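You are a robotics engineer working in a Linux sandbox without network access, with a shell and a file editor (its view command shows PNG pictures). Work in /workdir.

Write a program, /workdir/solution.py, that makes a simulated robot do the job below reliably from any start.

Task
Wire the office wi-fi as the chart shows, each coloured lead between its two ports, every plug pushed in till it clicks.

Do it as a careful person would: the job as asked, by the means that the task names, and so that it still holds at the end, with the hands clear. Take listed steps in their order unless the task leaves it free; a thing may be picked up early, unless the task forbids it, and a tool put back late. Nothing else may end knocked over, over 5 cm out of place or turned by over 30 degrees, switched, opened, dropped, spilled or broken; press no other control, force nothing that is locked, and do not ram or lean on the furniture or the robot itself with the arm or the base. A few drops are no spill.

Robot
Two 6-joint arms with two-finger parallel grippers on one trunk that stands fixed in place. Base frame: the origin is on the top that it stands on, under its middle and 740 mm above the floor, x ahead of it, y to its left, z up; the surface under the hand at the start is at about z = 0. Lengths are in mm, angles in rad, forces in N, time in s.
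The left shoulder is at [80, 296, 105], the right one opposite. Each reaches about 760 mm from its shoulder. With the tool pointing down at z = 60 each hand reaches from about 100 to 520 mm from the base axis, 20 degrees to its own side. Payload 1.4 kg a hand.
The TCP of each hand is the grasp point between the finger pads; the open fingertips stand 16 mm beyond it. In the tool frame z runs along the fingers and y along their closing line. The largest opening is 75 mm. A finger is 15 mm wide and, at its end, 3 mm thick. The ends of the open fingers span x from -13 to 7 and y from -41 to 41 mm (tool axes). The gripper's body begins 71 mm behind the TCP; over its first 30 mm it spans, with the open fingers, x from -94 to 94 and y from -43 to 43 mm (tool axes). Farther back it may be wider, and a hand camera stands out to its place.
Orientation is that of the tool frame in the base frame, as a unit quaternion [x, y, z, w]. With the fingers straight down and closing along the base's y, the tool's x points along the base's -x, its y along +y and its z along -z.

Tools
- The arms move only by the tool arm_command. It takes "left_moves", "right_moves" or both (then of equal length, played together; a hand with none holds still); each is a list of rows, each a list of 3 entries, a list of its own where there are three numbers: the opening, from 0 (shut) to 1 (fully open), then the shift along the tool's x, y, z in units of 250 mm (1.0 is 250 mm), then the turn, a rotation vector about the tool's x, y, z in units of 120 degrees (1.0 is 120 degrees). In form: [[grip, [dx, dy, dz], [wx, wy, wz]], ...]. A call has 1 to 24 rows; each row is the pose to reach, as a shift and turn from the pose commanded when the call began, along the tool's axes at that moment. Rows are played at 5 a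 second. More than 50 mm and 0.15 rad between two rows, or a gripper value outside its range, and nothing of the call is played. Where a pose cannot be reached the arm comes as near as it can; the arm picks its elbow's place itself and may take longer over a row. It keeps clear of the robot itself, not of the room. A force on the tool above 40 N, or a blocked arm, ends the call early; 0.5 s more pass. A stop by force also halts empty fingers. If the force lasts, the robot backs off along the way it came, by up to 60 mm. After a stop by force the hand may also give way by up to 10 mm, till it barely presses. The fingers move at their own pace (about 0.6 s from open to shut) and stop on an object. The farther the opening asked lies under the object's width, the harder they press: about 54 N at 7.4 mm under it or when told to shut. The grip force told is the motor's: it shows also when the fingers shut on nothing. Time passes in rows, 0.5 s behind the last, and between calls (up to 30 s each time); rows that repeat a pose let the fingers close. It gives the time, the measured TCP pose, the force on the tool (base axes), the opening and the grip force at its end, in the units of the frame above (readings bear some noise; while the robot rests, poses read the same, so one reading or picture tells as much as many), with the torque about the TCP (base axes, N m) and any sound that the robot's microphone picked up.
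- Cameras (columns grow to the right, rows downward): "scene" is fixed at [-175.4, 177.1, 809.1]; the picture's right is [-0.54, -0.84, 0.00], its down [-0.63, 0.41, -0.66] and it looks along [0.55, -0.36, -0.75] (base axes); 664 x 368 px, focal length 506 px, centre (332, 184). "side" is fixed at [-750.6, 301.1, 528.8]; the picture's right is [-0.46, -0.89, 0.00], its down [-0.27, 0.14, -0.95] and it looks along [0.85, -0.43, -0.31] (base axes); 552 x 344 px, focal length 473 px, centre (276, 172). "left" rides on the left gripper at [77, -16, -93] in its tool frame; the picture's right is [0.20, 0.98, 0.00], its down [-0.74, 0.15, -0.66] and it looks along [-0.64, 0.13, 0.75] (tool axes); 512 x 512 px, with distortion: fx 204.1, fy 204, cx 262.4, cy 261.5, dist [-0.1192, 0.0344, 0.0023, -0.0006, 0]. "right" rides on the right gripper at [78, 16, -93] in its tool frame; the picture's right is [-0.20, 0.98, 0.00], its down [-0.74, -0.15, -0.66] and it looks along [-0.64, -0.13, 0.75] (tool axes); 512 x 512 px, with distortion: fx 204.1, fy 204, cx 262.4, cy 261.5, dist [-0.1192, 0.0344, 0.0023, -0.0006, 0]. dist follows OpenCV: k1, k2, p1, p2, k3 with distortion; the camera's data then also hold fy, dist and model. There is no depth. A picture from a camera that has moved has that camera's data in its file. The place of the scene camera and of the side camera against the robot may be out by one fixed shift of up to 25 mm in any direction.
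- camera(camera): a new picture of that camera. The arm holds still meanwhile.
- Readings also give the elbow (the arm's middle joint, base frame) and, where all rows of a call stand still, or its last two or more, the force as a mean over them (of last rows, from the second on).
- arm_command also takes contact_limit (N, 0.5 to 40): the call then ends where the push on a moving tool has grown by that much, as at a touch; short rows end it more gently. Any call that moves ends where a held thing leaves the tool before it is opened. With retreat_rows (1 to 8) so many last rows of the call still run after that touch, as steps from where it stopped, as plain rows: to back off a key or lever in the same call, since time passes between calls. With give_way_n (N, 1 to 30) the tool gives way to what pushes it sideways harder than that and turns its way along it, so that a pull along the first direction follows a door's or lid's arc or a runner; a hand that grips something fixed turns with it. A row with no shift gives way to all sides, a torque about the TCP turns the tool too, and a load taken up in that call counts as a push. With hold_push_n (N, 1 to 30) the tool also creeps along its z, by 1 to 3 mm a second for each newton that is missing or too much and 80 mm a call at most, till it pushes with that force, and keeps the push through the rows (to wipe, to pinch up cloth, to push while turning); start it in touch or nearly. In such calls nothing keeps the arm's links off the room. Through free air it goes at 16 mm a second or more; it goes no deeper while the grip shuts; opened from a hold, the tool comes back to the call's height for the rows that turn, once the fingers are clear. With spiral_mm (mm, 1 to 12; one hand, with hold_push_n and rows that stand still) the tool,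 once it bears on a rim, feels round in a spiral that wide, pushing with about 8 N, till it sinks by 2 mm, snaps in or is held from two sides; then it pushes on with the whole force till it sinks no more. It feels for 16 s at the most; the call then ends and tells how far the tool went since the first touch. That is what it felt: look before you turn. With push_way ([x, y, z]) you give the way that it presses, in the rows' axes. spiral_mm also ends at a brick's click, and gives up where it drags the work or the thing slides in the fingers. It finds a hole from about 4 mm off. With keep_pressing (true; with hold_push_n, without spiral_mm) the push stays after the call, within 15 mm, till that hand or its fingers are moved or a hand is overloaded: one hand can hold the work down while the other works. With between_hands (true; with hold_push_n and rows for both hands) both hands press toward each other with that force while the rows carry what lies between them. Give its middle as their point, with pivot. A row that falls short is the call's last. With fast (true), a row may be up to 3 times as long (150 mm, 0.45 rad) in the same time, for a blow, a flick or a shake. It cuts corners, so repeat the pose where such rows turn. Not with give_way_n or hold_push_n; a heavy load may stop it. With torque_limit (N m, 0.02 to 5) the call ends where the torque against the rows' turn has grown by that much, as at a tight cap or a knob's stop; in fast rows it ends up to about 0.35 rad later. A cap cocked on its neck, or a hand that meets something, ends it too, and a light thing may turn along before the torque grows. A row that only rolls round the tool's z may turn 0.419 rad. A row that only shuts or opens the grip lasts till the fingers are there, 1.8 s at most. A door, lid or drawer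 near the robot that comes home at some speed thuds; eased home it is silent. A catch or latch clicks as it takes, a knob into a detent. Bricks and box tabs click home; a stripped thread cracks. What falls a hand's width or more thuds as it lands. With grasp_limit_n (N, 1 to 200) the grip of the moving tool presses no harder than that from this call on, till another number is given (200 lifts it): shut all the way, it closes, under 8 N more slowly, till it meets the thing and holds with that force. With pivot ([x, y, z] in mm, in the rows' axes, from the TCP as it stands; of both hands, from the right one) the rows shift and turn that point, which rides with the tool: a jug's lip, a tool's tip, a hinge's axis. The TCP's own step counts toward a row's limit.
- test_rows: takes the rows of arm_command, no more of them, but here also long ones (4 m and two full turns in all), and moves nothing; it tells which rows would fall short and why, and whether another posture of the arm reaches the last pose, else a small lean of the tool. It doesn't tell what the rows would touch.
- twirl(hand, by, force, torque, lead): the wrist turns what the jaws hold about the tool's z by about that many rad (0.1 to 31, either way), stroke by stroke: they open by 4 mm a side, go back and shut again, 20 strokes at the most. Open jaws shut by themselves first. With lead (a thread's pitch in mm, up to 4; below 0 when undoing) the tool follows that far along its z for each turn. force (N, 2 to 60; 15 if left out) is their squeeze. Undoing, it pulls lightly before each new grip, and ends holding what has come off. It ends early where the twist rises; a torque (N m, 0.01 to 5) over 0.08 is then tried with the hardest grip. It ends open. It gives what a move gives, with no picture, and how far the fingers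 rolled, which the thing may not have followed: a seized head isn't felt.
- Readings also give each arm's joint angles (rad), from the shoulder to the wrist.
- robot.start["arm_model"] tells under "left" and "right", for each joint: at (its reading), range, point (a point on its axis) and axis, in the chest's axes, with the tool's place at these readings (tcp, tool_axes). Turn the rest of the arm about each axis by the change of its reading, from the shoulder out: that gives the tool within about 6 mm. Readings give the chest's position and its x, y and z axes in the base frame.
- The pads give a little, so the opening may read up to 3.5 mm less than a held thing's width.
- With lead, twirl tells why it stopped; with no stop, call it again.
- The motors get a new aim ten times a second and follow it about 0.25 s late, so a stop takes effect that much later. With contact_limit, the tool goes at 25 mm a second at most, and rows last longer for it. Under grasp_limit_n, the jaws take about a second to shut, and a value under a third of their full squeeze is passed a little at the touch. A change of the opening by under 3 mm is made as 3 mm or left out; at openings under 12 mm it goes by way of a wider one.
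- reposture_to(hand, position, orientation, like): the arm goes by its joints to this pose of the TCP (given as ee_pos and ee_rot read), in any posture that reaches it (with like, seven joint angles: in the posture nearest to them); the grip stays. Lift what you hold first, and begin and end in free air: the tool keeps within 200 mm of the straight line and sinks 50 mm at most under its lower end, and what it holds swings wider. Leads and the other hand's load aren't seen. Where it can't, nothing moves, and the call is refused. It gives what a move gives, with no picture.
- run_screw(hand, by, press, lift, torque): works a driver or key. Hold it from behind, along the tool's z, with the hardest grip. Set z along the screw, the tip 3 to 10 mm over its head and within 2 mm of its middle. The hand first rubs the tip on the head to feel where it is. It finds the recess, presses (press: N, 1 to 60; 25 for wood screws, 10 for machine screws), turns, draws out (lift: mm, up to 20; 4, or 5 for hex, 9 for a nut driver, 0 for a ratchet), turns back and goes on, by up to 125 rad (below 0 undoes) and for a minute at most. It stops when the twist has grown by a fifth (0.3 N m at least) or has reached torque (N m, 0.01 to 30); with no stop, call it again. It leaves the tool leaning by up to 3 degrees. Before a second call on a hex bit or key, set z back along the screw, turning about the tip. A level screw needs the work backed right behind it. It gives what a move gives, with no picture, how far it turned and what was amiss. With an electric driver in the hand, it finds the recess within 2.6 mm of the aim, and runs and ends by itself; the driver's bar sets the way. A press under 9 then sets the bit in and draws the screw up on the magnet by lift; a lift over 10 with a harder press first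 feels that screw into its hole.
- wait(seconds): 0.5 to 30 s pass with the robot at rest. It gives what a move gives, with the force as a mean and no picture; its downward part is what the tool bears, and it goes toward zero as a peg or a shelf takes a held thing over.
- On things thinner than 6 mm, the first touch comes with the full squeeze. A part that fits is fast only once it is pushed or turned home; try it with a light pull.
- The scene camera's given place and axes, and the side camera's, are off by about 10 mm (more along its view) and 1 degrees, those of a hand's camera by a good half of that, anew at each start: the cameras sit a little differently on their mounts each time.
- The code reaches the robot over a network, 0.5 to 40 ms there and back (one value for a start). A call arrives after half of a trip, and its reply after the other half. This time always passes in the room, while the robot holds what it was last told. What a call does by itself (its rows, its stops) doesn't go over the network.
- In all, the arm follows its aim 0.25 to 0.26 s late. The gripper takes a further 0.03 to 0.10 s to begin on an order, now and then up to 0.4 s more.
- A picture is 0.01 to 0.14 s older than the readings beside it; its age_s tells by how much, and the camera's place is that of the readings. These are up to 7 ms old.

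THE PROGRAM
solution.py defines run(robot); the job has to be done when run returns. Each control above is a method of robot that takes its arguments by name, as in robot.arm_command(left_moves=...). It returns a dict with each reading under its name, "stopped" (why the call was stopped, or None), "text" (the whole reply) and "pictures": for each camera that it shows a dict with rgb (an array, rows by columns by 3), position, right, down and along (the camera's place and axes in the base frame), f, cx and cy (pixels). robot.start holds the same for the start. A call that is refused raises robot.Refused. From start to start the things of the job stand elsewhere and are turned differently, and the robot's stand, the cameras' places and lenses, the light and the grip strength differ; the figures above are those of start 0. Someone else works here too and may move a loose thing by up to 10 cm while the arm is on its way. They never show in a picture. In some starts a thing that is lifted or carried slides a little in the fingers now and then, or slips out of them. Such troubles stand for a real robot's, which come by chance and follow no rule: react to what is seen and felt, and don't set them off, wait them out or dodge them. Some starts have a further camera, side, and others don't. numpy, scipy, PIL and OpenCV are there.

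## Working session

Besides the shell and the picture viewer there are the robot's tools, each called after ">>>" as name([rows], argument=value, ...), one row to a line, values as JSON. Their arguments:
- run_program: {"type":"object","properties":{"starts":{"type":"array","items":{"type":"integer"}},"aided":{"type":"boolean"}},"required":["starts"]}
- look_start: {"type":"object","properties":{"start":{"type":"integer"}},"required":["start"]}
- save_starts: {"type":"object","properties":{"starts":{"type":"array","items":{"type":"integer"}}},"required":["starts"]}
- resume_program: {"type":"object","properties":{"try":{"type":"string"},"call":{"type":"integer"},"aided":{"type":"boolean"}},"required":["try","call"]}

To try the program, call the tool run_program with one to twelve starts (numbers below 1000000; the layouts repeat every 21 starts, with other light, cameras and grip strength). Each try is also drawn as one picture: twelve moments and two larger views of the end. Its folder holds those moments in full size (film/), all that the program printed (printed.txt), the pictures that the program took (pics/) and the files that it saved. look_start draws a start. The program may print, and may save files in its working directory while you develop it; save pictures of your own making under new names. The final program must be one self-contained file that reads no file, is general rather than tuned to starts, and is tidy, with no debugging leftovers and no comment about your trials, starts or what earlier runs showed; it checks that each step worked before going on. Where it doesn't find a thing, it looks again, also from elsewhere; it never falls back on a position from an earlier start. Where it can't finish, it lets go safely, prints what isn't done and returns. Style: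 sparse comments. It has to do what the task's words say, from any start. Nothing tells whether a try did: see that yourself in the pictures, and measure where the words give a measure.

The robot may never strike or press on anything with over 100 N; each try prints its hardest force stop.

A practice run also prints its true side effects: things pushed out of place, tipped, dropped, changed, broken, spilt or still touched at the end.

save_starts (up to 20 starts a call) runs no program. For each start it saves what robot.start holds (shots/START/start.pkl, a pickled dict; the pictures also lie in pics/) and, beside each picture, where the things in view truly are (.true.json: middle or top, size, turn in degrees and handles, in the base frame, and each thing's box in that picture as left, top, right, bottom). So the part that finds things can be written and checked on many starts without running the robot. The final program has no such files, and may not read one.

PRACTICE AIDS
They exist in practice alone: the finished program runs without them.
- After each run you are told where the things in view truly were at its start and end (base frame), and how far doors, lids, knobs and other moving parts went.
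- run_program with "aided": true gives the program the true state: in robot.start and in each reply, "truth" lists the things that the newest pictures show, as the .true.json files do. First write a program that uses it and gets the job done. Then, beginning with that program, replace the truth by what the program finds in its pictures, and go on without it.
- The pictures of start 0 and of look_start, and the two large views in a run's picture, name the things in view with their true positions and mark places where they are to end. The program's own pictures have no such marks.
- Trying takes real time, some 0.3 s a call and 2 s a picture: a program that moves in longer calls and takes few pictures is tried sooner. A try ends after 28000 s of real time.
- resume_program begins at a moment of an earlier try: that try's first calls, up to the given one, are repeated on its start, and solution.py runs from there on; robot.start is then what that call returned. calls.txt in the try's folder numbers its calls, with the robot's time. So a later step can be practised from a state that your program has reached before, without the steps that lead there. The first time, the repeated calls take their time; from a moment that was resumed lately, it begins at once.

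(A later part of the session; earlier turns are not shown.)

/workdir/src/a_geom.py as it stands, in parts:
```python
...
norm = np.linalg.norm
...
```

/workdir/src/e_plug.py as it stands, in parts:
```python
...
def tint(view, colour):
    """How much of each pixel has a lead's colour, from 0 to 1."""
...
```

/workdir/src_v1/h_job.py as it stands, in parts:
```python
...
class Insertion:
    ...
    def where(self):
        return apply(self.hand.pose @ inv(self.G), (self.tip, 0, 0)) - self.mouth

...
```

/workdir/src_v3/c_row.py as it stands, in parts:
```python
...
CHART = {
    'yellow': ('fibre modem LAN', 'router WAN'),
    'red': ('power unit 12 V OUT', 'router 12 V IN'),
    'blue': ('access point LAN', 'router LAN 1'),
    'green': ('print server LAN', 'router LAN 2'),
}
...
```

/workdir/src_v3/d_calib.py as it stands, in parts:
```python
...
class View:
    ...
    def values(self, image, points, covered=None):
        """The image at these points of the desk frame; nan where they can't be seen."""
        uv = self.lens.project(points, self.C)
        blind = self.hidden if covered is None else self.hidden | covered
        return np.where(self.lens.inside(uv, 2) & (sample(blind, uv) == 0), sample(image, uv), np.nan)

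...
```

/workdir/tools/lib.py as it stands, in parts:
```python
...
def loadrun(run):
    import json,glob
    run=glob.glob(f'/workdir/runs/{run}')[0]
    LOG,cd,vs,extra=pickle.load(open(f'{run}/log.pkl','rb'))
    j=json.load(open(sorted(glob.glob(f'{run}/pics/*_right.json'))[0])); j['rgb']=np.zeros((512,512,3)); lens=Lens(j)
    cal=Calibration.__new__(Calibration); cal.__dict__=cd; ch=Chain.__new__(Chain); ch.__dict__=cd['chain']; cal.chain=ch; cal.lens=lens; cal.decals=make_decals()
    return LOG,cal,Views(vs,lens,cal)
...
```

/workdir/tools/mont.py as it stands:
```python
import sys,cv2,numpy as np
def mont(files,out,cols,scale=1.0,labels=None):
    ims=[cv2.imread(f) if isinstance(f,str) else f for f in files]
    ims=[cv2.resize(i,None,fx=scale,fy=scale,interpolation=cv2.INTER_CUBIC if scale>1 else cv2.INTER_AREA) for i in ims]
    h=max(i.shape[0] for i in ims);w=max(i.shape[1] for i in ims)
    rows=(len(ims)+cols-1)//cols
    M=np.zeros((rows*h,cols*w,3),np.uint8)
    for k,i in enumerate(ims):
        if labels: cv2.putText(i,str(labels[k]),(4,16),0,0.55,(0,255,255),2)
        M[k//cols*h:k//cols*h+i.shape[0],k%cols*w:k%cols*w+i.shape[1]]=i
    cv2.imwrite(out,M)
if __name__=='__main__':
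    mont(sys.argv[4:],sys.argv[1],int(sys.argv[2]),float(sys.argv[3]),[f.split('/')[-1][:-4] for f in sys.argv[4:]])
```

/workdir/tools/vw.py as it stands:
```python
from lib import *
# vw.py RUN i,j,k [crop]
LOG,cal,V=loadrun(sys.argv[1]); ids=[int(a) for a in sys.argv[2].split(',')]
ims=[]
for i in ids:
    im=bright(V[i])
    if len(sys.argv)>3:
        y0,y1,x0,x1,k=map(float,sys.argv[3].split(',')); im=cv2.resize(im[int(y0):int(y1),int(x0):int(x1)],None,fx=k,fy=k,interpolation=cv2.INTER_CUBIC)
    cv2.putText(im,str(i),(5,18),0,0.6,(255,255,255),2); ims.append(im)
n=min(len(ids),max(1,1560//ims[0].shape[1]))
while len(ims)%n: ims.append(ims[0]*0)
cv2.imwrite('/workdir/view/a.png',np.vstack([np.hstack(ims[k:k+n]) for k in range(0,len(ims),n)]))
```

```bash
cd /workdir/tools; grep -E "STEP|option|gripped|refit|confirm|spot " ../runs/017_start42/notes.txt | awk -F'[][]' '$2>330 && $2<470' | sed -E "s/ +/ /g" | cut -c1-170 | head -60; python vw.py 017_start42 116,117,118,119,122,124,134,136,142,148,152,164 >/dev/null
```

```text
[340] confirm 0.06 [ 133.96 -211.99 5.64] [-171.17 -0.04 -5.75]
[340] option [ 133.96 -211.99 5.64] -171 router LAN 2 0.41 cord 7 (False, (0, 0, 180, 0), 28, 0)
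[342] refit [ 134.48 -212.04 6.29] [-171. 0.87 -0.41] doubt [0.11 0.05 0.04]
[345] gripped [ 0.91 0. 11.25 180. 0.23 -0. ] asked [ 0.7 0. 12.3 180. 0. 0. ] width 13.0
[346] spot [ 29.48 -107.04] yaw 118 swing 87 rests 147 cost 0.68
[351] STEP green
[355] confirm 0.04 [ 38.75 -97.8 7.81] [160.47 9.36 -9.69]
[355] confirm 0.3 [390.98 -63.34 5.11] [-98.24 -0.7 -0.51]
[355] option [ 38.75 -97.8 7.81] 160 router LAN 2 0.58 cord 7 (False, (19, -15, 0, 0), 28, 0)
[357] refit [ 38.78 -98.04 8.24] [160.44 9.53 -9.82] doubt [0.05 0.04 0.03]
[361] gripped [ 20.93 0. 16.78 -0. -15.15 0. ] asked [ 22.62 0. 13.52 -0. -15. 0. ] width 12.7
[362] spot [ 23.78 -128.04] yaw 142 swing 103 rests 161 cost 0.88
[367] STEP green
[371] confirm 0.03 [ 53.01 -130.57 8.41] [167.76 6.98 -5.29]
[371] option [ 53.01 -130.57 8.41] 168 router LAN 2 0.25 cord 7 (True, (-2, 33, -16, 0), 35, 0)
[373] refit [ 53.06 -130.44 8.09] [168.32 6.09 -4.85] doubt [0.05 0.04 0.04]
[376] gripped [-11.12 0. 11.13 0. 33.22 0. ] asked [-11.26 2.65 12.43 -16. 33. 0. ] width 13.0
[394] gripped [-119.77 14.63 11.03 -18. -0.11 -0. ] asked [-120.15 14.75 11. -18. 0. 0. ] width 3.2
[413] STEP yellow
[419] confirm 0.03 [-122.43 1.72 6.44] [98.42 -0.05 0.22]
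[419] confirm 0.03 [-74.27 -53.73 8.68] [-0.04 11.98 -1.68]
[419] option [-122.43 1.72 6.44] 98 fibre modem LAN 0.97 cord 0 (False, (-20, 35, 0, -10), 22, 2)
[419] option [-74.27 -53.73 8.68] 0 fibre modem LAN 0.59 cord 0 (False, (19, 0, 0, 0), 28, 0)
[421] refit [-74.16 -53.76 9. ] [ 0.7 13.22 0.75] doubt [0.03 0.04 0.07]
[424] gripped [18.05 0. 12.91 -0. 0.15 0. ] asked [18.3 0. 12.3 -0. 0. 0. ] width 15.9
[425] spot [-59.16 -83.76] yaw 6 swing -85 rests -4 cost 0.33
[431] STEP yellow
[435] confirm 0.01 [-74.74 -74.66 9.4 ] [-12.17 4.41 0.16]
[435] confirm 0.12 [-125.02 6.75 4.31] [93.73 4.86 1.95]
[435] confirm 0.25 [-226.58 -67.02 6.1 ] [-172.62 -0.01 -0. ]
[435] option [-125.02 6.75 4.31] 94 fibre modem LAN 1.13 cord 7 (False, (np.float64(-41.0), 35, 0, 0), 14, 0)
[435] option [-74.74 -74.66 9.4 ] -12 fibre modem LAN 0.14 cord 6 (True, (-2, 29, 0, 0), 22, -2)
[437] refit [-74.6 -74.24 8.6 ] [-11.62 6.08 3.17] doubt [0.02 0.01 0.21]
[441] gripped [-10.19 0. 11.66 0. 29.17 0. ] asked [-10.66 -2. 12.7 -0. 29. 0. ] width 16.5
[442] spot [-44.6 -89.24] yaw 31 swing -76 rests 2 cost 0.42
[448] STEP yellow
[452] confirm 0.02 [-67.33 -82.94 9.2 ] [-12.1 9.45 -1. ]
[452] confirm 0.14 [-125.31 5.8 4.88] [95.93 7.88 0.89]
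[452] option [-125.31 5.8 4.88] 96 fibre modem LAN 1.19 cord 0 (False, (-20, 35, 0, -20), 18, 0)
[452] option [-67.33 -82.94 9.2 ] -12 fibre modem LAN 0.05 cord 6 (True, (-2, 33, 0, 0), 28, 0)
[454] refit [-67.21 -82.8 9.53] [-12.92 3.97 -0.61] doubt [0.02 0.02 0.15]
[457] gripped [-12.06 -0. 12.46 0. 33.26 0. ] asked [-11.63 0. 12.43 -0. 33. 0. ] width 17.0
[458] spot [-22.21 -67.8 ] yaw -6 swing -80 rests -6 cost 0.4
[464] STEP yellow
[468] confirm 0.03 [-55.5 -58.77 5.48] [-4.8 6.71 2.03]
[468] confirm 0.03 [-55.68 -59.62 7.72] [-7.77 -1.31 4.68]
[468] confirm 0.03 [-122.61 4.35 7.78] [99.7 9.75 -1.23]
[468] option [-122.61 4.35 7.78] 100 fibre modem LAN 2.39 cord 0 (False, (-20, 35, 0, -20), 15, 0)
[468] option [-55.5 -58.77 5.48] -5 fibre modem LAN 0.47 cord 2 (False, (0, 0, 0, 0), 22, 0)
```

View /workdir/view/a.png

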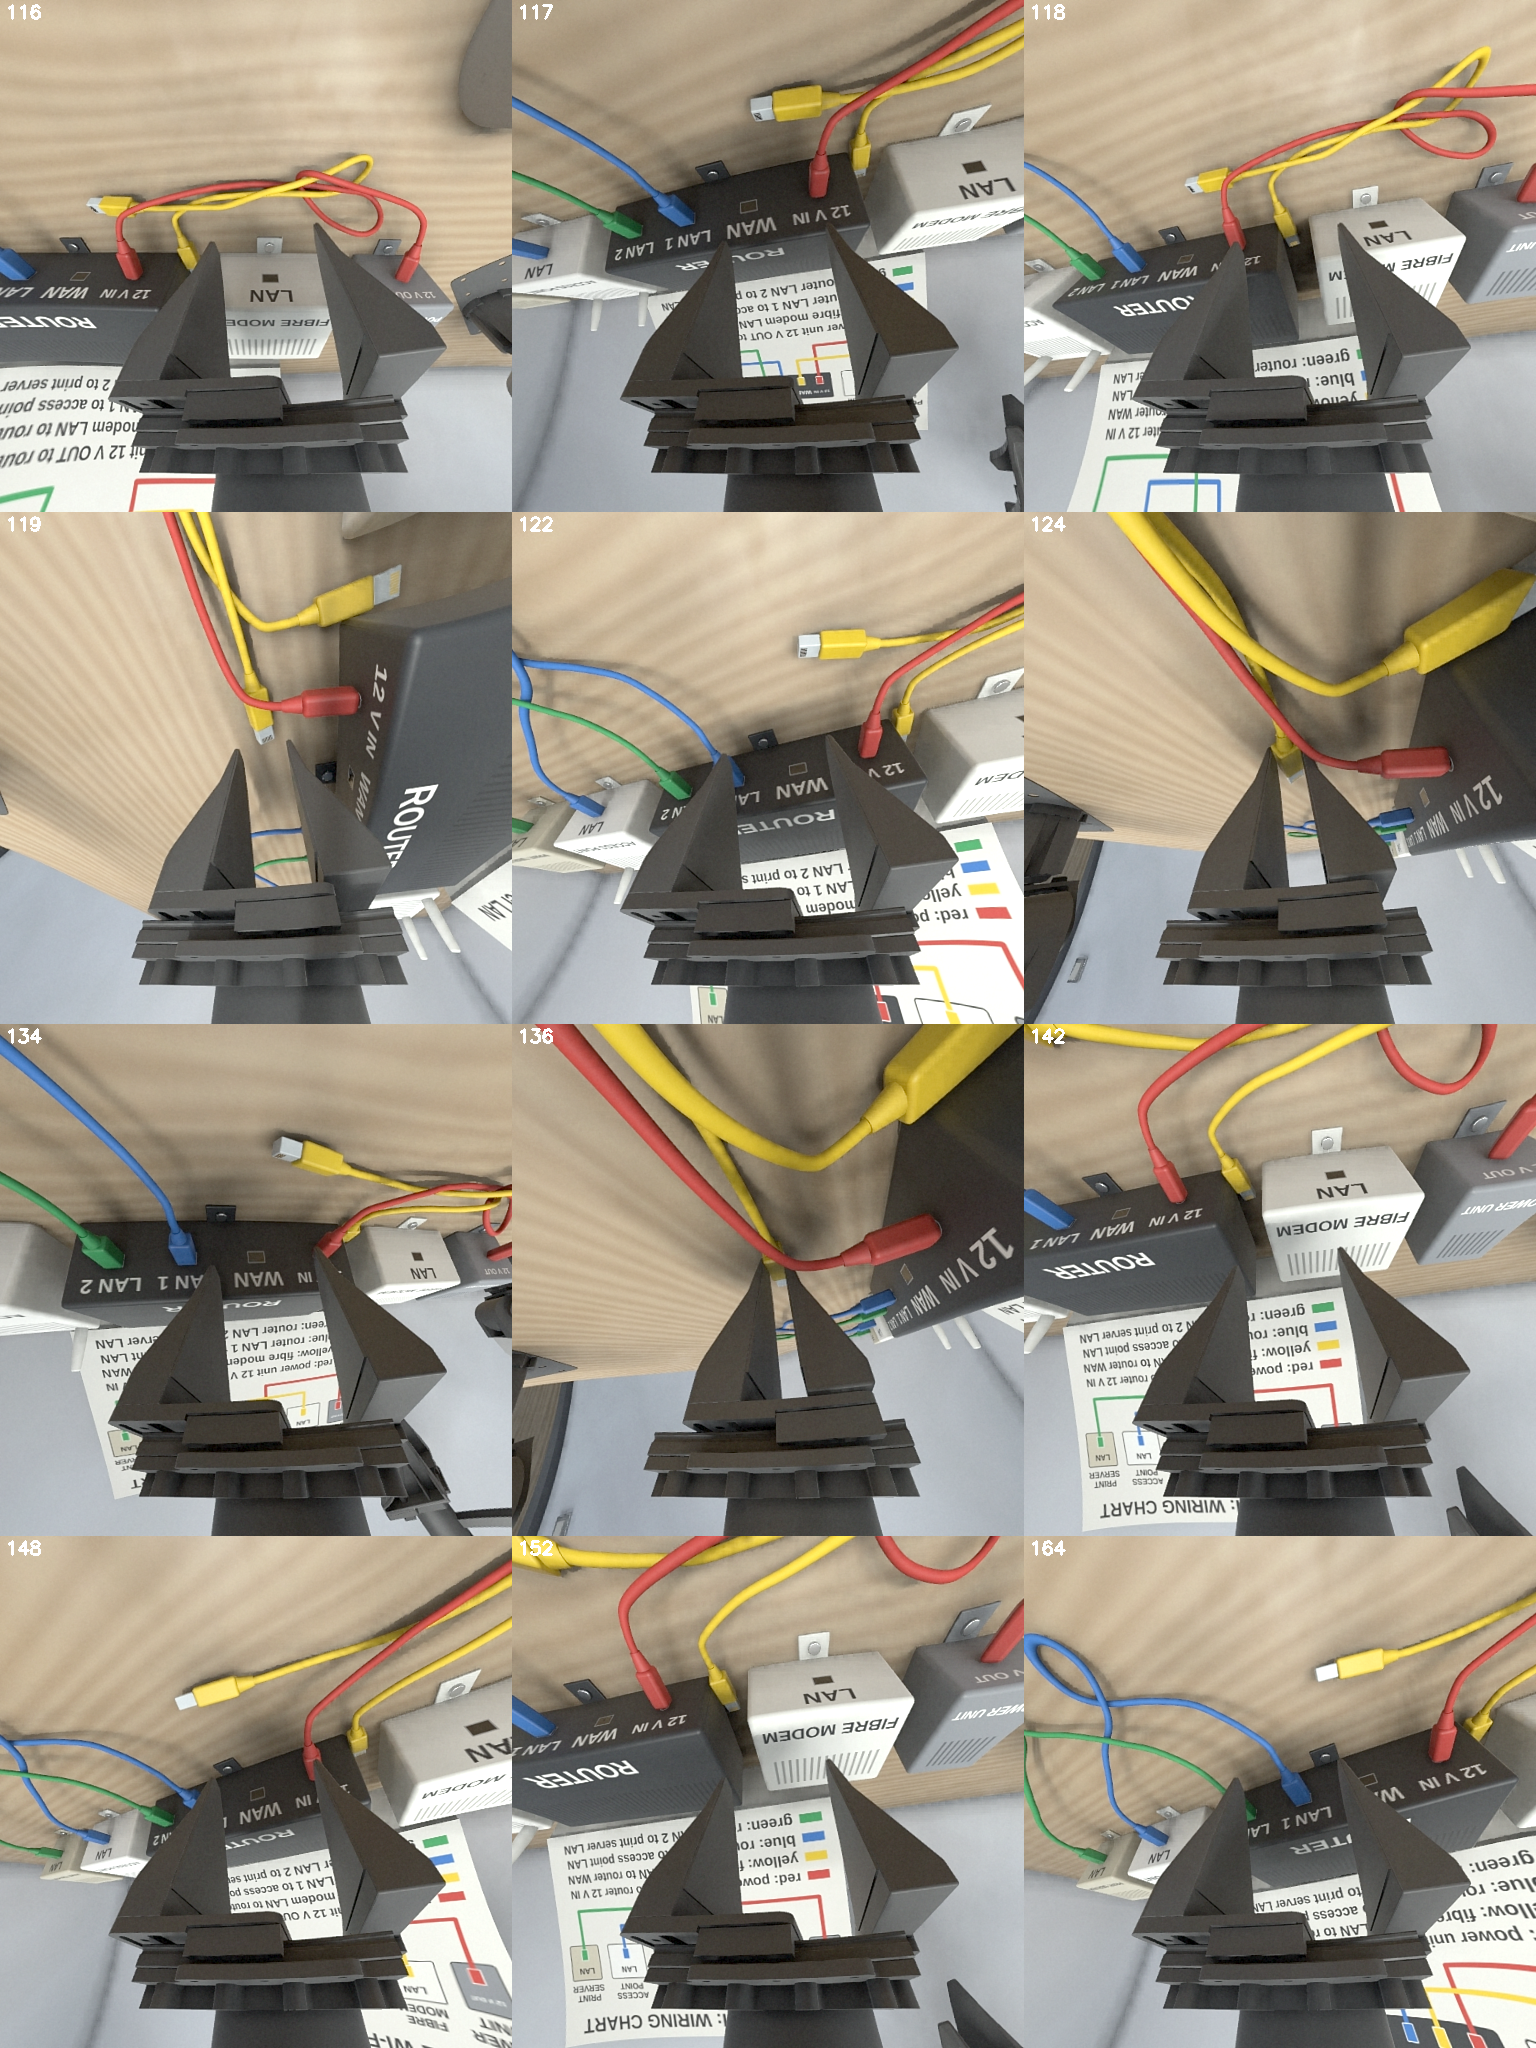

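```bash
cd /workdir; cat src/e_plug.py
```

```text
# ---------------------------------------------------------------- plugs

HALF_BODY = 13.0
BOOT_END = -25.0


def ring(x, r):
    a = np.arange(12) * np.pi / 6
    return np.c_[np.full(12, x), r * np.cos(a), r * np.sin(a)]


class Shape:
    """A plug in its own frame: the origin is the body's middle, x points to the tip, z is up when it is plugged in."""

    def __init__(self, barrel):
        self.barrel = barrel
        self.half_width, self.tip, bevel = (6.0, 23.0, 1.3) if barrel else (7.0, 26.0, 0.8)
        half = np.array([HALF_BODY, self.half_width, 6.0])
        self.body = np.vstack([cuboid(-1, 1, 1, 1) * (half - bevel * (1 - axis)) for axis in np.eye(3)])
        self.boot = np.vstack([ring(-HALF_BODY, 4.6), ring(BOOT_END, 2.7 if barrel else 3.0)])
        self.cord = np.vstack([ring(BOOT_END, 3.6), ring(BOOT_END - 14, 8.0)])
        self.nose = np.vstack([ring(HALF_BODY, 2.75), ring(self.tip, 2.75)]) if barrel else cuboid(HALF_BODY, self.tip, 5.85, 4)


SHAPES = {colour: Shape(colour == 'red') for colour in CHART}
TINT_RANGE = {'red': (0.0, 0.29), 'yellow': (0.08, 0.24), 'green': (-0.03, 0.14), 'blue': (-0.03, 0.2)}


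def excess(rgb, colour):
    r, g, b = np.moveaxis(rgb, -1, 0)
    if colour == 'red':
        return r - g - np.abs(g - b)
    if colour == 'yellow':
        return np.minimum(r, g) - b
    return g - np.maximum(r, b) if colour == 'green' else b - np.maximum(r, g)


def tint(view, colour):
    """How much of each pixel has a lead's colour, from 0 to 1."""
    if colour not in view.maps:
        rgb = cv2.GaussianBlur(view.rgb, (0, 0), 0.6)
        none, full = TINT_RANGE[colour]
        view.maps[colour] = np.clip((excess(rgb, colour) / (rgb.sum(2) + 20) - none) / (full - none), 0, 1)
    return view.maps[colour]


def foreign(view):
    """How unlike the desk's top each pixel is in hue, from 0 to 1."""
    if 'foreign' not in view.maps:
        rgb = cv2.GaussianBlur(view.rgb, (0, 0), 0.8)
        x, y = np.meshgrid(np.arange(-300, 380, 6), np.arange(-280, -10, 6))
        seen = np.stack([view.values(rgb[..., k], np.dstack([x, y, 0 * x])).ravel() for k in range(3)], 1)
        seen = seen[np.isfinite(seen[:, 0])]
        top = np.median(seen, axis=0) + 1e-3 if len(seen) else np.ones(3)
        total = rgb.sum(2, keepdims=True)
        distance = norm(rgb - total * top / top.sum(), axis=2) / (total[..., 0] + 30)
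        view.maps['foreign'] = np.clip((distance - 0.035) / 0.035, 0, 1).astype(np.float32)
    return view.maps['foreign']


def outline_bodies(colour, P):
    shape = SHAPES[colour]
    return [apply(P, part) for part in (shape.body, shape.boot, shape.nose)]


class Surround:
    """How surely something other than a plug itself lies on, or hangs over, each place of the desk round it."""
    RES, HALF, LEVEL = 1.25, 220, 3.0

    def __init__(self, views, colour, P):
        self.corner = P[:2, 3] - self.HALF
        self.x, self.y = np.meshgrid(*(self.corner[:, None] + np.arange(0, 2 * self.HALF, self.RES)))
        points = np.dstack([self.x, self.y, self.LEVEL + 0 * self.x])
        own = outline_bodies(colour, P) + [apply(P, np.vstack([ring(BOOT_END, 2), ring(BOOT_END - 8, 2)]))]
        masks = [grow(view.lens.fill(own, view.C), 3) for view in views]
        self.map = np.fmin.reduce([view.values(foreign(view), points, mask) for view, mask in zip(views, masks)]).astype(np.float32)
        if len(views) > 1:
            leads = [np.nan_to_num(view.values(np.max([tint(view, c) for c in CHART], 0), points, mask)) for view, mask in zip(views, masks)]
            lies = cv2.dilate(np.min(leads, 0), np.ones((3, 3)))
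            for z in range(9, 40, 6):
                layer = np.min([self.raised(np.maximum(lead - lies, 0), view.C[:3, 3], z) for view, lead in zip(views, leads)], 0)
                self.map = np.where(layer > 0.3, np.fmax(self.map, layer * (1 - z / 80)), self.map).astype(np.float32)
        self.soft = cv2.GaussianBlur(np.nan_to_num(self.map), (0, 0), 1.0 / self.RES)

    def raised(self, image, eye, z):
        """A map of the desk's level, redrawn as if what it shows were z high."""
        k = (eye[2] - self.LEVEL) / (eye[2] - z)
        warp = np.c_[k * np.eye(2), (1 - k) * (eye[:2] - self.corner) / self.RES]
        return cv2.warpAffine(image, warp, image.shape[::-1], flags=cv2.INTER_LINEAR | cv2.WARP_INVERSE_MAP)

    def at(self, image, points):
        return sample(image, (points[..., :2] - self.corner) / self.RES)

    def crowding(self, points):
        values = self.at(self.soft, points)
        return 1.3 * max(values.max() - 0.15, 0) + 2 * values.mean()


def follow_cord(views, colour, P):
    """Places to pinch the cord behind a lying plug, in its frame and by their station, as far as it shows on the desk."""
    at, places, gaps, turns = lying(P) @ shift(BOOT_END, 0, 3 - LYING_Z), {}, 0, np.arange(-30, 31, 3)
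    for k, station in enumerate(np.arange(BOOT_END - 8, -150, -8)):
        points = np.array([apply(at @ heading((0, 0, 0), turn), [(-d, 0, 0) for d in (4, 7, 10, 13, 16)]) for turn in turns])
        seen = np.fmin.reduce([view.values(tint(view, colour), points) for view in views])
        scores = cv2.GaussianBlur(np.nan_to_num(seen, nan=0.3).mean(1, keepdims=True), (1, 5), 0)[:, 0] - np.abs(turns) / 200
        gaps = 0 if scores.max() > 0.35 else gaps + 1
        if gaps > 2:
            break
        at = at @ heading((0, 0, 0), 0 if gaps else turns[scores.argmax()]) @ shift(-8, 0, 0)
        if not gaps and k % 2:
            places[station] = inv(lying(P)) @ at
    return places


def round_about(centre, radii, angles, z):
    r, a = np.meshgrid(radii, np.radians(angles))
    return np.dstack([centre[0] + r * np.cos(a), centre[1] + r * np.sin(a), z + 0 * r])


def lies_against(view, colour, foot, radius):
    """Whether a lead shows close to the rim of a round foot."""
    seen = view.values(tint(view, colour), round_about(foot, radius + np.arange(0, 9), np.arange(-100, 121, 2), 3))
    note('  against', colour, (np.nan_to_num(seen) > 0.5).sum(0), np.isfinite(seen).mean())  #D
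    return (np.nan_to_num(seen) > 0.5).any(1).sum() > 2


def way_out(views, colour, foot):
    """Where a cord leaves a foot toward the free desk: the pose that a plug on it would have, or None."""
    angles = np.arange(-80, 56)
    points = round_about(foot, [92, 95, 98], angles, 3)
    seen = np.nan_to_num(np.fmin.reduce([view.values(tint(view, colour), points) for view in views])).mean(1)
    k = seen.argmax()
    return lying(heading(points[k, 1], angles[k] + 180) @ shift(-BOOT_END, 0, 0)) if seen[k] > 0.3 else None


class Patch:
    """The part of a picture round a plug, to be compared with drawings of that plug."""

    def __init__(self, view, colour, pose, border=10):
        self.view, self.colour, self.shape = view, colour, SHAPES[colour]
        lens = view.lens
        uv = lens.project(apply(pose, np.vstack([self.shape.body, self.shape.boot])), view.C)
        self.corner = np.maximum(uv.min(0).astype(int) - border, 0)
        x1, y1 = np.minimum(uv.max(0).astype(int) + border + 2, [lens.w, lens.h])
        self.usable = lens.inside(uv).mean() > 0.7 and min(x1 - self.corner[0], y1 - self.corner[1]) > 6
        if not self.usable:
            return
        region = np.s_[self.corner[1]:y1, self.corner[0]:x1]
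        self.seen, self.clear = tint(view, colour)[region], 1.0 - grow(view.hidden[region], 1)
        for other in CHART:
            if other != colour:
                self.clear = self.clear * np.where(grow(tint(view, other)[region] > 0.6, 1), 0.15, 1)
        drawn = self.draw(pose)
        self.usable = (drawn * self.clear).sum() > 0.3 * drawn.sum() > 6

    def paint(self, pose, parts):
        canvas = np.zeros(np.array(self.seen.shape) * 4, np.uint8)
        for points, value in parts:
            polygon = (self.view.lens.outline(apply(pose, points), self.view.C) - self.corner + 0.5) * 4 - 0.5
            cv2.fillPoly(canvas, [np.round(np.clip(polygon, -3000, 3000) * 16).astype(np.int32)], value, shift=4)
        return cv2.resize(canvas, self.seen.shape[::-1], interpolation=cv2.INTER_AREA).astype(np.float32) / 255

    def draw(self, pose, blur=1.0):
        parts = [(self.shape.body, 255), (self.shape.boot, 255)]
        if (inv(pose) @ self.view.C)[0, 3] > HALF_BODY:
            parts.append((self.shape.nose, 0))
        return cv2.GaussianBlur(self.paint(pose, parts), (0, 0), blur)

    def weights(self, pose, drawn, band):
        return grow(drawn > 0.5, band) * self.clear * ((self.paint(pose, [(self.shape.cord, 255)]) < 0.5) | (drawn > 0.9))

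    def mismatch(self, pose):
        """The share of the plug's area that is wrong, in it or close round it."""
        drawn = self.draw(pose)
        w = self.weights(pose, drawn, max(2, round(np.sqrt(drawn.sum()) / 8)))
        error = np.maximum(np.abs(self.seen - drawn) - 0.2, 0) / 0.8
        return (w * error * np.where(self.seen > drawn, 0.7, 1)).sum() / max((w * drawn).sum(), 1)

    def doubt(self, pose):
        """The mismatch, and more where no cord leaves the boot or no bare nose stands before the body."""
        view, own = self.view, tint(self.view, self.colour)
        body = view.lens.fill([apply(pose, self.shape.body)], view.C)
        back, across = np.meshgrid(np.arange(2, 18, 2.0), np.linspace(-1, 1, 11))
        tail = apply(pose, np.dstack([BOOT_END - back, across * (1.5 + 0.45 * back), -0.15 * back]))
        cord = np.minimum(1.5 * np.fmax.reduce(view.values(own, tail, body)), 1)
        tip = apply(pose, [(self.shape.tip - x, y, 1.5) for x in (2, 4, 6) for y in (-1.5, 0, 1.5)])
        nose = view.values(foreign(view), tip, body) * (1 - view.values(own, tip, body))
        return self.mismatch(pose) + 0.1 * (1 - np.nan_to_num(cord, nan=0.5).mean()) + 0.06 * (1 - np.nan_to_num(nose, nan=0.5).mean())


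def fit_plug(patches, pose, expected, spread, blurs=(2.5, 2.5, 1.6, 1.6, 1.0, 1.0, 1.0)):
    """Refines a plug's pose; `expected` gives the pose that is likely (within `spread`) for a pose."""
    steps = (0.4, 0.4, 0.4, 0.04, 0.03, 0.03)
    for blur in blurs:
        H = np.diag(spread ** -2.0)
        g = H @ log6(inv(expected(pose)) @ pose)
        for patch in patches:
            extra = np.sqrt(blur * blur - 0.99)
            seen = cv2.GaussianBlur(patch.seen * patch.clear, (0, 0), extra) / (cv2.GaussianBlur(patch.clear, (0, 0), extra) + 1e-3)
            drawn = patch.draw(pose, blur)
            J = np.stack([(patch.draw(pose @ se3(d), blur) - patch.draw(pose @ se3(-d), blur)).ravel() / (2 * d.sum())
                          for d in np.diag(steps)], -1)
            r = (drawn - seen).ravel()
            w = patch.weights(pose, drawn, round(2 * blur)).ravel() / (0.2 ** 2 + r * r)
            H, g = H + J.T @ (J * w[:, None]) / 2, g + J.T @ (w * r) / 2
        step = -np.linalg.solve(H, g)
        pose = pose @ se3(step * min(1.3, 4 / max(norm(step[:3]), 15 * norm(step[3:]), 1e-6)))
    return pose


LYING_SPREAD = np.array([30, 30, 1.2, 0.03, 0.06, 1.0])
LYING_Z = 6.1


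def lying(pose):
    """The nearest pose flat on the desk."""
    return heading((*pose[:2, 3], LYING_Z), yaw_of(pose))


def find_plugs(view, colour):
    """The loose plugs of a colour that a picture shows on the desk: (doubt, pose), best first."""
    reach = min(2.6 * view.C[2, 3] + 60, 330)
    x, y = np.meshgrid(view.C[0, 3] + np.arange(-reach, reach, 1.25), np.arange(min(view.C[1, 3] - reach, -50), 70, 1.25))
    flat = sample(np.clip(2 * tint(view, colour) - 0.5, 0, 1) * (1 - view.hidden), view.lens.project(np.dstack([x, y, 7 + 0 * x]), view.C))
    disc = cv2.getStructuringElement(cv2.MORPH_ELLIPSE, (11, 11)).astype(np.float32)
    solid = cv2.filter2D(flat, -1, disc / disc.sum())
    solid = (solid > 0.72) * (solid + 0.5 * cv2.GaussianBlur(flat, (0, 0), 7)) * (np.hypot(x - view.C[0, 3], y - view.C[1, 3]) < reach)
    found = []
    for _ in range(5):
        k = np.unravel_index(solid.argmax(), solid.shape)
        if solid[k] <= 0:
            break
        solid[np.hypot(x - x[k], y - y[k]) < 9] = 0
        starts = [heading((x[k], y[k], LYING_Z), yaw) @ shift(along, 0, 0) for yaw in range(0, 360, 20) for along in (-4, 4)]
        wide = Patch(view, colour, starts[0], round(32 * view.lens.f[0] / norm(starts[0][:3, 3] - view.C[:3, 3])))
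        if not wide.usable:
            continue
        starts.sort(key=wide.mismatch)
        fits = []
        for pose in (starts[0], next(s for s in starts if abs(wrap(yaw_of(s) - yaw_of(starts[0]))) > 130)):
            patch = Patch(view, colour, pose, 14)
            if patch.usable:
                pose = fit_plug([patch], pose, lying, LYING_SPREAD * [1, 1, 0.3, 0.3, 0.3, 1], (3.5, 2.5, 2.5, 1.6, 1.6))
                pose = fit_plug([patch], pose, lying, LYING_SPREAD, (1.0, 1.0, 1.0))
                fits.append((patch.doubt(pose), pose))
        doubt, pose = min(fits, key=first, default=(1, None))
        if doubt < 0.24 and all(norm(pose[:2, 3] - other[:2, 3]) > 10 for _, other in found):
            found.append((doubt, pose))
            local = apply(inv(pose), np.dstack([x, y, 6 + 0 * x]))
            solid[(np.abs(local[..., 0] + 4) < 24) & (np.abs(local[..., 1]) < 9)] = 0
    return sorted(found, key=first)[:2]


def rim(points, eye, spacing=1.6):
    """Points along the outline of a convex body as seen from the eye, and the outline's direction there."""
    ahead = points.mean(0) - eye
    right = np.cross(ahead, np.eye(3)[np.abs(ahead).argmin()])
    c = (points - eye) @ np.array([right, np.cross(ahead, right), ahead]).T
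    corners = points[cv2.convexHull((c[:, :2] / c[:, 2:]).astype(np.float32), returnPoints=False)[:, 0]]
    at, along = [np.zeros((0, 3))], [np.zeros((0, 3))]
    for a, b in zip(corners, np.roll(corners, -1, 0)):
        n = int(norm(b - a) / spacing)
        if n > 2:
            at.append(a + (b - a) * np.linspace(0, 1, n + 1)[1:-1, None])
            along.append(np.tile((b - a) / norm(b - a), (n - 1, 1)))
    return np.vstack(at), np.vstack(along)


def plug_edges(view, colour, pose, reach):
    """Points on a plug's outline, the pixels where its colour ends near them, the inward normals and weights."""
    lens, C, shape, eye = view.lens, view.C, SHAPES[colour], (inv(pose) @ view.C)[:3, 3]
    covered = grow(view.hidden | np.any([tint(view, other) > 0.6 for other in CHART if other != colour], 0), 1)
    parts = []
    for part, others in ((shape.body, [shape.boot, shape.cord] + [shape.nose] * int(eye[0] > HALF_BODY)), (shape.boot, [shape.body])):
        points, along = rim(part, eye)
        at = lens.project(apply(pose, points), C)
        d = lens.project(apply(pose, points + 0.1 * along), C) - at
        normals = np.c_[-d[:, 1], d[:, 0]] / norm(d, axis=1)[:, None]
        normals *= np.sign(((lens.project(apply(pose, part.mean(0)), C) - at) * normals).sum(1))[:, None]
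        blind = covered | lens.fill([apply(pose, p) for p in others], C)
        free = lens.inside(at, 6) & (sample(blind, at - 2 * normals) == 0) & (sample(blind, at) == 0)
        parts.append((points[free], at[free], normals[free]))
    points, at, normals = map(np.vstack, zip(*parts))
    image = cv2.GaussianBlur(excess(view.rgb, colour), (0, 0), 0.7)
    offset, rise = find_edges(image, at, normals, reach)
    at = at + offset[:, None] * normals
    alone = sample(image, at - 2.5 * normals) < 0.4 * sample(image, at + 2.5 * normals)
    return points, at, normals, np.clip(rise / 12, 0, 1) ** 2 * alone * (np.abs(offset) < reach - 0.3)


def trace_plug(views, colour, pose):
    """Fits a lying plug to its edges. Each picture may be shifted a little, and all edges blurred in or out."""
    n = 7 + 2 * len(views)
    prior, extra = np.r_[30, 30, 2.0, 0.04, 0.2, 1.0, 0.3, [0.7] * (n - 7)] ** -2.0, np.zeros(n - 6)
    for reach in (3, 2, 2):
        edges = [plug_edges(view, colour, pose, reach) for view in views]
        for _ in range(3):
            H, g = np.diag(prior), prior * np.r_[log6(inv(lying(pose)) @ pose), extra]
            for k, (view, (points, at, normals, weight)) in enumerate(zip(views, edges)):
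                J = np.zeros((len(points), n))
                r, J[:, :6] = jacobian(lambda v: ((view.lens.project(apply(pose @ se3(v), points), view.C) - at) * normals).sum(1), 6)
                J[:, 6], J[:, 7 + 2 * k:9 + 2 * k] = 1, normals
                r = r + J[:, 6:] @ extra
                w = weight / (0.35 ** 2 + r * r) / 2
                H, g = H + J.T @ (J * w[:, None]), g + J.T @ (w * r)
            step = -np.linalg.solve(H, g)
            pose, extra = pose @ se3(step[:6]), extra + step[6:]
    return pose


def refit(views, colour, pose):
    """A lying plug's pose from several pictures, and its doubt in each of them; nan where it can't be seen."""
    patches = [Patch(view, colour, pose, 12) for view in views]
    usable = [patch for patch in patches if patch.usable]
    if usable:
        pose = fit_plug(usable, pose, lying, LYING_SPREAD * [1, 1, len(usable), 1, len(usable), 1])
    doubts = np.array([patch.doubt(pose) if patch.usable else np.nan for patch in patches])
    sharp = [view for view, doubt in zip(views, doubts) if doubt < 0.5]
    return trace_plug(sharp, colour, pose) if sharp else pose, doubts


def confirm_plugs(views, colour, sightings):
    """Those of the sighted plugs that the pictures agree on, best first."""
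    tried, fits = [], []
    for P in sightings:
        if all(norm(P[:2, 3] - Q[:2, 3]) > 5 or abs(wrap(yaw_of(P) - yaw_of(Q))) > 25 for Q in tried):
            tried.append(P)
            pose, doubts = refit(views, colour, P)
            doubts = np.nan_to_num(doubts, nan=0.3)
            fits.append(((doubts.min() + doubts.mean()) / 2, pose))
    plugs = []
    for doubt, P in sorted(fits, key=first):
        note('  confirm', round(float(doubt), 2), P[:3, 3], Rotation.from_matrix(P[:3, :3]).as_euler('ZYX', degrees=True))  #D
        if doubt < 0.28 and all(norm(P[:2, 3] - Q[:2, 3]) > 10 for Q in plugs):
            plugs.append(P)
    return plugs[:2]


def held_slip(view, colour, P):
    """How a plug has slid and swung between the pads, from its front, heel and ridge; in its own frame."""
    rgb, half, (none, full) = cv2.GaussianBlur(view.rgb, (0, 0), 0.8), SHAPES[colour].half_width, TINT_RANGE[colour]
    hue = np.maximum(excess(rgb, colour) / (rgb.sum(2) + 30) - 0.7 * max(none, 0), 0) / full
    light = np.log(rgb.max(2) + 10)
    rise, pitch = np.meshgrid(np.arange(-6, 6.1, 0.25), np.arange(-24, 24.1))
    cos, sin = np.cos(np.radians(pitch))[..., None], np.sin(np.radians(pitch))[..., None]

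    def line(image, x, across, z):
        points = np.stack(np.broadcast_arrays(x * cos + z * sin, across, z * cos - x * sin + rise[..., None]), -1)
        uv = view.lens.project(apply(P, points), view.C)
        return sample(image, uv.reshape(len(rise), -1, 2)).reshape(uv.shape[:-1]).mean(-1)

    def border(x, across, z):
        inner = np.min([line(hue, x, across, z - np.sign(z) * d) for d in (0.9, 2.2, 3.5)], 0)
        return np.maximum(inner - line(hue, x, across, z + np.sign(z) * 0.9), 0) / (inner + 0.15)

    middle, end = np.linspace(-3, 3, 5), HALF_BODY - 0.4
    front = border(end, middle, 6)
    heel = np.maximum(*(border(-end, side * (half - np.array([1.2, 1.8, 2.4])), -6) for side in (-1, 1)))
    ridge = np.tanh(2.5 * np.maximum(line(light, 0.4 - end, middle, 5.4) - line(light, 0.4 - end, middle, 7.2), 0))
    edges = front + heel + 0.7 * ridge
    k = np.unravel_index((edges - (rise / 12) ** 2 - (pitch / 46) ** 2).argmax(), rise.shape)
    size = (rise[k] + 0.3) ** 2 + (pitch[k] / 2.2) ** 2
    trust = (edges[k] > 1.0) * size / (size + 1)
    note('  slip', rise[k], pitch[k], 'edges', round(float(edges[k]), 2))  #D
    return heading((0, 0, trust * (rise[k] + 0.3)), 0, trust * pitch[k])


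def standing_out(view, colour, S):
    """How far a plug stands out from its seat: inf if there is none in the port, None if the picture doesn't tell."""
    patch = Patch(view, colour, S @ shift(-5, 0, 0), 22)
    if not patch.usable:
        return None
    mismatch, out = min((patch.mismatch(S @ shift(-out, y, z)), out) for out in range(-1, 13) for y in (-1, 0, 1) for z in (-1.5, 0))
    note('  standing out', colour, out, round(float(mismatch), 2))  #D
    return out if mismatch < 0.4 else np.inf
```

```bash
cd /workdir; cat src/b_cam.py; cat tools/lib.py
```

```text
# ---------------------------------------------------------------- camera and fingers

# Corners of a finger in the tool frame; y counts outward from its pad.
FINGER = np.array([[7.8, 24.6, -62.1], [6.0, 24.3, -51.0], [5.8, 7.5, -10.6], [5.6, 2.7, 16.5],
                   [5.5, 0, 16.5], [-6.9, 0, 16.7], [-37.4, 0, -23.3], [-80, 0, -62], [8, 0, -64]])
FINGER_EDGES = [(0, 1, 4), (1, 2, 14), (2, 3, 6), (3, 4, 1), (4, 5, 2), (5, 6, 16)]


def finger(side, width):
    return np.c_[FINGER[:, 0], side * (width / 2 + FINGER[:, 1]), FINGER[:, 2]]


class Lens:
    def __init__(self, picture):
        self.f = np.array([picture['f'], picture.get('fy', picture['f'])])
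        self.c = np.array([picture['cx'], picture['cy']]) - 0.5
        self.dist = np.array(picture.get('dist', [0] * 5), float)
        self.h, self.w = picture['rgb'].shape[:2]
        K = np.array([[self.f[0], 0, self.c[0]], [0, self.f[1], self.c[1]], [0, 0, 1]])
        grid = np.stack(np.meshgrid(np.arange(self.w), np.arange(self.h)), -1).astype(float)
        flat = cv2.undistortPointsIter(grid.reshape(-1, 1, 2), K, self.dist, None, None, (3, 30, 1e-6))
        self.rays = np.dstack([flat.reshape(self.h, self.w, 2), np.ones((self.h, self.w))])

    def project(self, P, C):
        c = (np.asarray(P, float) - C[:3, 3]) @ C[:3, :3]
        depth = np.maximum(c[..., 2], 0.2 * norm(c, axis=-1) + 1e-6)
        x, y = c[..., 0] / depth, c[..., 1] / depth
        k1, k2, p1, p2, k3 = self.dist
        r2 = x * x + y * y
        g = 1 + r2 * (k1 + r2 * (k2 + r2 * k3))
        return np.stack([x * g + 2 * p1 * x * y + p2 * (r2 + 2 * x * x),
                         y * g + p1 * (r2 + 2 * y * y) + 2 * p2 * x * y], -1) * self.f + self.c

    def inside(self, uv, border=0):
        return ((uv >= border) & (uv <= np.array([self.w, self.h]) - 1 - border)).all(-1)

    def outline(self, P, C):
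        """The picture of a convex body, as a polygon."""
        c = (P - C[:3, 3]) @ C[:3, :3]
        order = cv2.convexHull((c[:, :2] / np.maximum(c[:, 2:], 1)).astype(np.float32), returnPoints=False)[:, 0]
        A, B = P[order], P[np.roll(order, -1)]
        u = np.linspace(0, 1, 5, endpoint=False)[None, :, None]
        return self.project((A[:, None] * (1 - u) + B[:, None] * u).reshape(-1, 3), C)

    def fill(self, bodies, C):
        mask = np.zeros((self.h, self.w), np.uint8)
        for P in bodies:
            cv2.fillPoly(mask, [np.round(np.clip(self.outline(P, C), -2000, 2000) * 16).astype(np.int32)], 1, shift=4)
        return mask


def sample(image, uv):
    uv = uv.astype(np.float32)
    if not uv.size:
        return np.zeros(uv.shape[:-1])
    if uv.ndim == 2:
        return cv2.remap(image, uv[None, :, 0], uv[None, :, 1], cv2.INTER_LINEAR)[0]
    return cv2.remap(image, uv[..., 0], uv[..., 1], cv2.INTER_LINEAR)


def grow(mask, r):
    return cv2.dilate(mask.astype(np.uint8), cv2.getStructuringElement(cv2.MORPH_ELLIPSE, (2 * r + 1,) * 2))


def hand_mask(lens, mount, width):
    bodies = [finger(-1, width), finger(1, width), cuboid(-90, 10, 50 + width / 6, 12) - [0, 0, 75],
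              cuboid(-80, -5, 36, 45) - [0, 0, 125]]
    return lens.fill(bodies, mount)


def find_edges(image, at, normals, reach):
    """Offsets along the normals of the steepest rise of the image, and the size of that rise."""
    steps = np.arange(-reach - 1, reach + 1.01, 0.25)
    X = at[:, None] + steps[None, :, None] * normals[:, None]
    profile = map_coordinates(image, [X[..., 1], X[..., 0]], order=1, mode='nearest')
    rise = profile[:, 8:] - profile[:, :-8]
    k, i = np.clip(rise.argmax(1), 1, rise.shape[1] - 2), np.arange(len(at))
    a, b, c = rise[i, k - 1], rise[i, k], rise[i, k + 1]
    return steps[k + 4] + 0.25 * np.clip((a - c) / (2 * (a - 2 * b + c) - 1e-9), -1, 1), b


def jacobian(f, n, steps=(0.01, 0.01, 0.01, 1e-4, 1e-4, 1e-4)):
    f0 = f(np.zeros(n))
    return f0, np.stack([(f(np.eye(n)[i] * steps[i]) - f0) / steps[i] for i in range(n)], -1)


MOUNT_SPREAD = np.array([4.0, 4.0, 7.0, 0.008, 0.008, 0.008])


def fit_mount(lens, nominal, greys, width):
    """The camera's true place in the tool frame, from the fingers' outline; also its information matrix."""
    image = cv2.GaussianBlur(np.percentile(greys, 75, axis=0), (0, 0), 0.7)
    points, along = [], []
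    for side in (-1, 1):
        Q = finger(side, width)
        for a, b, n in FINGER_EDGES[side < 0:]:
            points += [Q[a] + (Q[b] - Q[a]) * (k + 1) / (n + 1) for k in range(n)]
            along += [(Q[b] - Q[a]) * -side * 0.01] * n
    points, along = np.array(points), np.array(along)

    def outline(v):
        at = lens.project(points, nominal @ se3(v))
        d = lens.project(points + along, nominal @ se3(v)) - at
        return at, np.c_[d[:, 1], -d[:, 0]] / norm(d, axis=1)[:, None]

    def contrast(v):
        at, normals = outline(v)
        return np.minimum(sample(soft, at + 2 * normals) - sample(soft, at - 2 * normals), 0.4).sum()

    soft = cv2.GaussianBlur(np.log(image + 15).astype(np.float32), (0, 0), 1.5)
    v = max((np.array([x, y, z, 0, 0, 0.0]) for x in range(-12, 13, 2) for y in range(-12, 13, 2)
             for z in range(-18, 19, 6)), key=contrast)
    for reach in (6, 4, 3, 2, 2, 2):
        at, normals = outline(v)
        offset, rise = find_edges(image, at, normals, reach)
        target = at + offset[:, None] * normals
        for _ in range(3):
            r, J = jacobian(lambda d: ((outline(v + d)[0] - target) * normals).sum(1), 6)
            w = (rise > 8) / ((0.15 * reach) ** 2 + r * r)
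            H = J.T @ (J * w[:, None])
            v -= np.linalg.solve(H + np.diag(MOUNT_SPREAD ** -2), J.T @ (w * r) + v / MOUNT_SPREAD ** 2)
    return v, H / 2 + np.diag(MOUNT_SPREAD ** -2)


import sys,pickle,time,os
sys.path.insert(0,'/workdir/tools')
from mont import mont
for n in sorted(os.listdir('/workdir/src')):
    if n[1]=='_' and n[0]<'w' and n.endswith('.py'): exec(compile(open('/workdir/src/'+n).read(),n,'exec'))
np.set_printoptions(suppress=True,precision=2,linewidth=200)
U=np.array([1,1,1,57.3,57.3,57.3])
def rpose(r): return frame(Rotation.from_quat(r['right_ee_rot']).as_matrix(),r['right_ee_pos'])
def note(*a):
    if os.environ.get('V'): print(*a)
VERBOSE=False
def overlay(v,colour,pose,half=40,k=4,img=None,C=None,more=()):
    lens=v.lens; C=v.C if C is None else C
    S=SHAPES[colour]; c=lens.project(pose[:3,3],C); o=np.round(c).astype(int)-half
    im=(np.clip(v.rgb/200,0,1)**.7*255).astype(np.uint8) if img is None else np.dstack([np.uint8(img*255)]*3)
    im=np.pad(im,((200,200),(200,200),(0,0)))[max(o[1]+200,0):,max(o[0]+200,0):][:2*half,:2*half]
    im=cv2.resize(im,None,fx=k,fy=k,interpolation=cv2.INTER_CUBIC)[...,::-1].copy()
    for pose,col in [(pose,(255,0,255))][:more is not None]+[(m,(255,255,0)) for m in more or ()]:
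        for P in (S.body,S.boot,S.nose): cv2.polylines(im,[np.int32(((lens.outline(apply(pose,P),C)-o+.5)*k-.5)*16)],True,col,1,cv2.LINE_AA,4)
    return im
def bright(v): return (np.clip(v.rgb/200,0,1)**.7*255).astype(np.uint8)[...,::-1].copy()
class Views:
    def __init__(s,vs,lens,cal): s.vs,s.lens,s.cal=vs,lens,cal
    def __len__(s): return len(s.vs)
    def __getitem__(s,i):
        d=s.vs[i]; v=View.__new__(View); v.__dict__=dict(d); v.lens=s.lens; v.maps={}
        v.rgb=(cv2.imdecode(d['png'],1) if 'png' in d else d['rgb']).astype(np.float32); v.grey=v.rgb.mean(2)
        v.mount=d.get('mount',s.cal.mount); v.hand=hand_mask(s.lens,v.mount,v.width)
        v.hidden=np.unpackbits(d['hidden']).reshape(512,512) if 'hidden' in d else v.hand
        return v
def loadrun(run):
    import json,glob
    run=glob.glob(f'/workdir/runs/{run}')[0]
    LOG,cd,vs,extra=pickle.load(open(f'{run}/log.pkl','rb'))
    j=json.load(open(sorted(glob.glob(f'{run}/pics/*_right.json'))[0])); j['rgb']=np.zeros((512,512,3)); lens=Lens(j)
    cal=Calibration.__new__(Calibration); cal.__dict__=cd; ch=Chain.__new__(Chain); ch.__dict__=cd['chain']; cal.chain=ch; cal.lens=lens; cal.decals=make_decals()
    return LOG,cal,Views(vs,lens,cal)
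def fakehand(cal):
    arm=Arm.__new__(Arm); arm.chain=cal.chain; arm.q=cal.chain.zero; arm.slack=np.zeros(6); arm.pose=arm.aim=cal.chain.fk(arm.q); arm.width=arm.opening=60
    return Hand(arm,cal)
def euler(T): return Rotation.from_matrix(T[:3,:3]).as_euler('ZYX',degrees=True)
def true_plug(v,colour,P):
    """nearest true plug: desk centre, yaw, tilt, raw"""
    best=None
    for t in v.truth or []:
        if t['name']==colour+' plug':
            c=apply(v.base,t['centre']); d=norm(c[:2]-P[:2,3])
            if best is None or d<best[0]: best=(d,c,t)
    return best
```

```bash
cd /workdir/tools; ls ../runs | grep -E "start(18|19|20|39|40|41)$"; cat > cross.py <<'EOF'
from lib import *
import itertools
x,y=np.meshgrid(np.arange(-420,420,1.0),np.arange(20,-340,-1.0))
pts=np.dstack([x,y,4+0*x])
def overlap(view, upper, lower):
    top,under=(np.nan_to_num(view.values(tint(view,c),pts)) for c in (upper,lower))
    steps=[np.round(d*np.array([np.cos(a),np.sin(a)])).astype(int) for d in (4.5,7) for a in np.arange(12)*np.pi/12]
    flanked=np.max([np.minimum(np.roll(under,s,(0,1)),np.roll(under,-s,(0,1))) for s in steps],0)
    return (np.minimum(top,flanked)-under>0.4)
runs=sys.argv[1:]
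ims=[]
for run in runs:
    LOG,cal,V=loadrun(run); vs=[V[i] for i in range(5)]
    s=run+' L%d'%(int(run.split('start')[1])%21)
    for a,b in itertools.combinations(CHART,2):
        u=[int(overlap(v,a,b).sum()) for v in vs]; w=[int(overlap(v,b,a).sum()) for v in vs]
        if sum(u)+sum(w)>3: s+=f' | {a[0]}/{b[0]} {u} {b[0]}/{a[0]} {w}'
    print(s)
    acc=np.zeros(x.shape+(3,)); best=np.full(x.shape,1e9)
    for v in vs:
        rgb=np.dstack([v.values(v.rgb[...,k],pts) for k in range(3)]); d=np.where(np.isfinite(rgb[...,0]),norm(pts-v.C[:3,3],axis=2),1e10)
        acc[d<best]=rgb[d<best]; best=np.minimum(best,d)
    im=cv2.resize((np.clip(acc/200,0,1)**.7*255).astype(np.uint8)[...,::-1],None,fx=.62,fy=.62,interpolation=cv2.INTER_AREA).copy(); cv2.putText(im,s.split()[1],(5,18),0,0.6,(255,255,255),2); ims.append(im)
while len(ims)%3: ims.append(ims[0]*0)
cv2.imwrite('/workdir/view/a.png',np.vstack([np.hstack(ims[k:k+3]) for k in range(0,len(ims),3)]))
EOF
python cross.py 017_start42 014_start1 015_start23 017_start45 017_start46 015_start26 017_start48 017_start49 017_start50 017_start51 017_start52 017_start53 017_start54 015_start34 015_start35 015_start36 017_start58 017_start59
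```

```text
004_start19
017_start42 L0 | y/r [59, 0, 72, 0, 65] r/y [38, 0, 20, 0, 20]
014_start1 L1
015_start23 L2
017_start45 L3 | y/r [13, 0, 0, 0, 6] r/y [33, 0, 22, 0, 29]
017_start46 L4 | y/r [49, 0, 53, 0, 62] r/y [52, 0, 35, 0, 41]
015_start26 L5
017_start48 L6 | y/r [3, 0, 22, 0, 38] r/y [0, 0, 0, 0, 7] | b/g [0, 0, 0, 18, 0] g/b [0, 13, 13, 22, 0]
017_start49 L7 | y/r [105, 0, 151, 0, 88] r/y [0, 0, 0, 0, 0]
017_start50 L8 | y/r [78, 24, 91, 0, 70] r/y [0, 0, 0, 0, 0]
017_start51 L9 | y/r [22, 0, 24, 0, 35] r/y [0, 0, 8, 0, 10]
017_start52 L10
017_start53 L11
017_start54 L12
015_start34 L13
015_start35 L14 | b/g [0, 0, 0, 0, 0] g/b [0, 38, 44, 52, 0]
015_start36 L15
017_start58 L16
017_start59 L17
```

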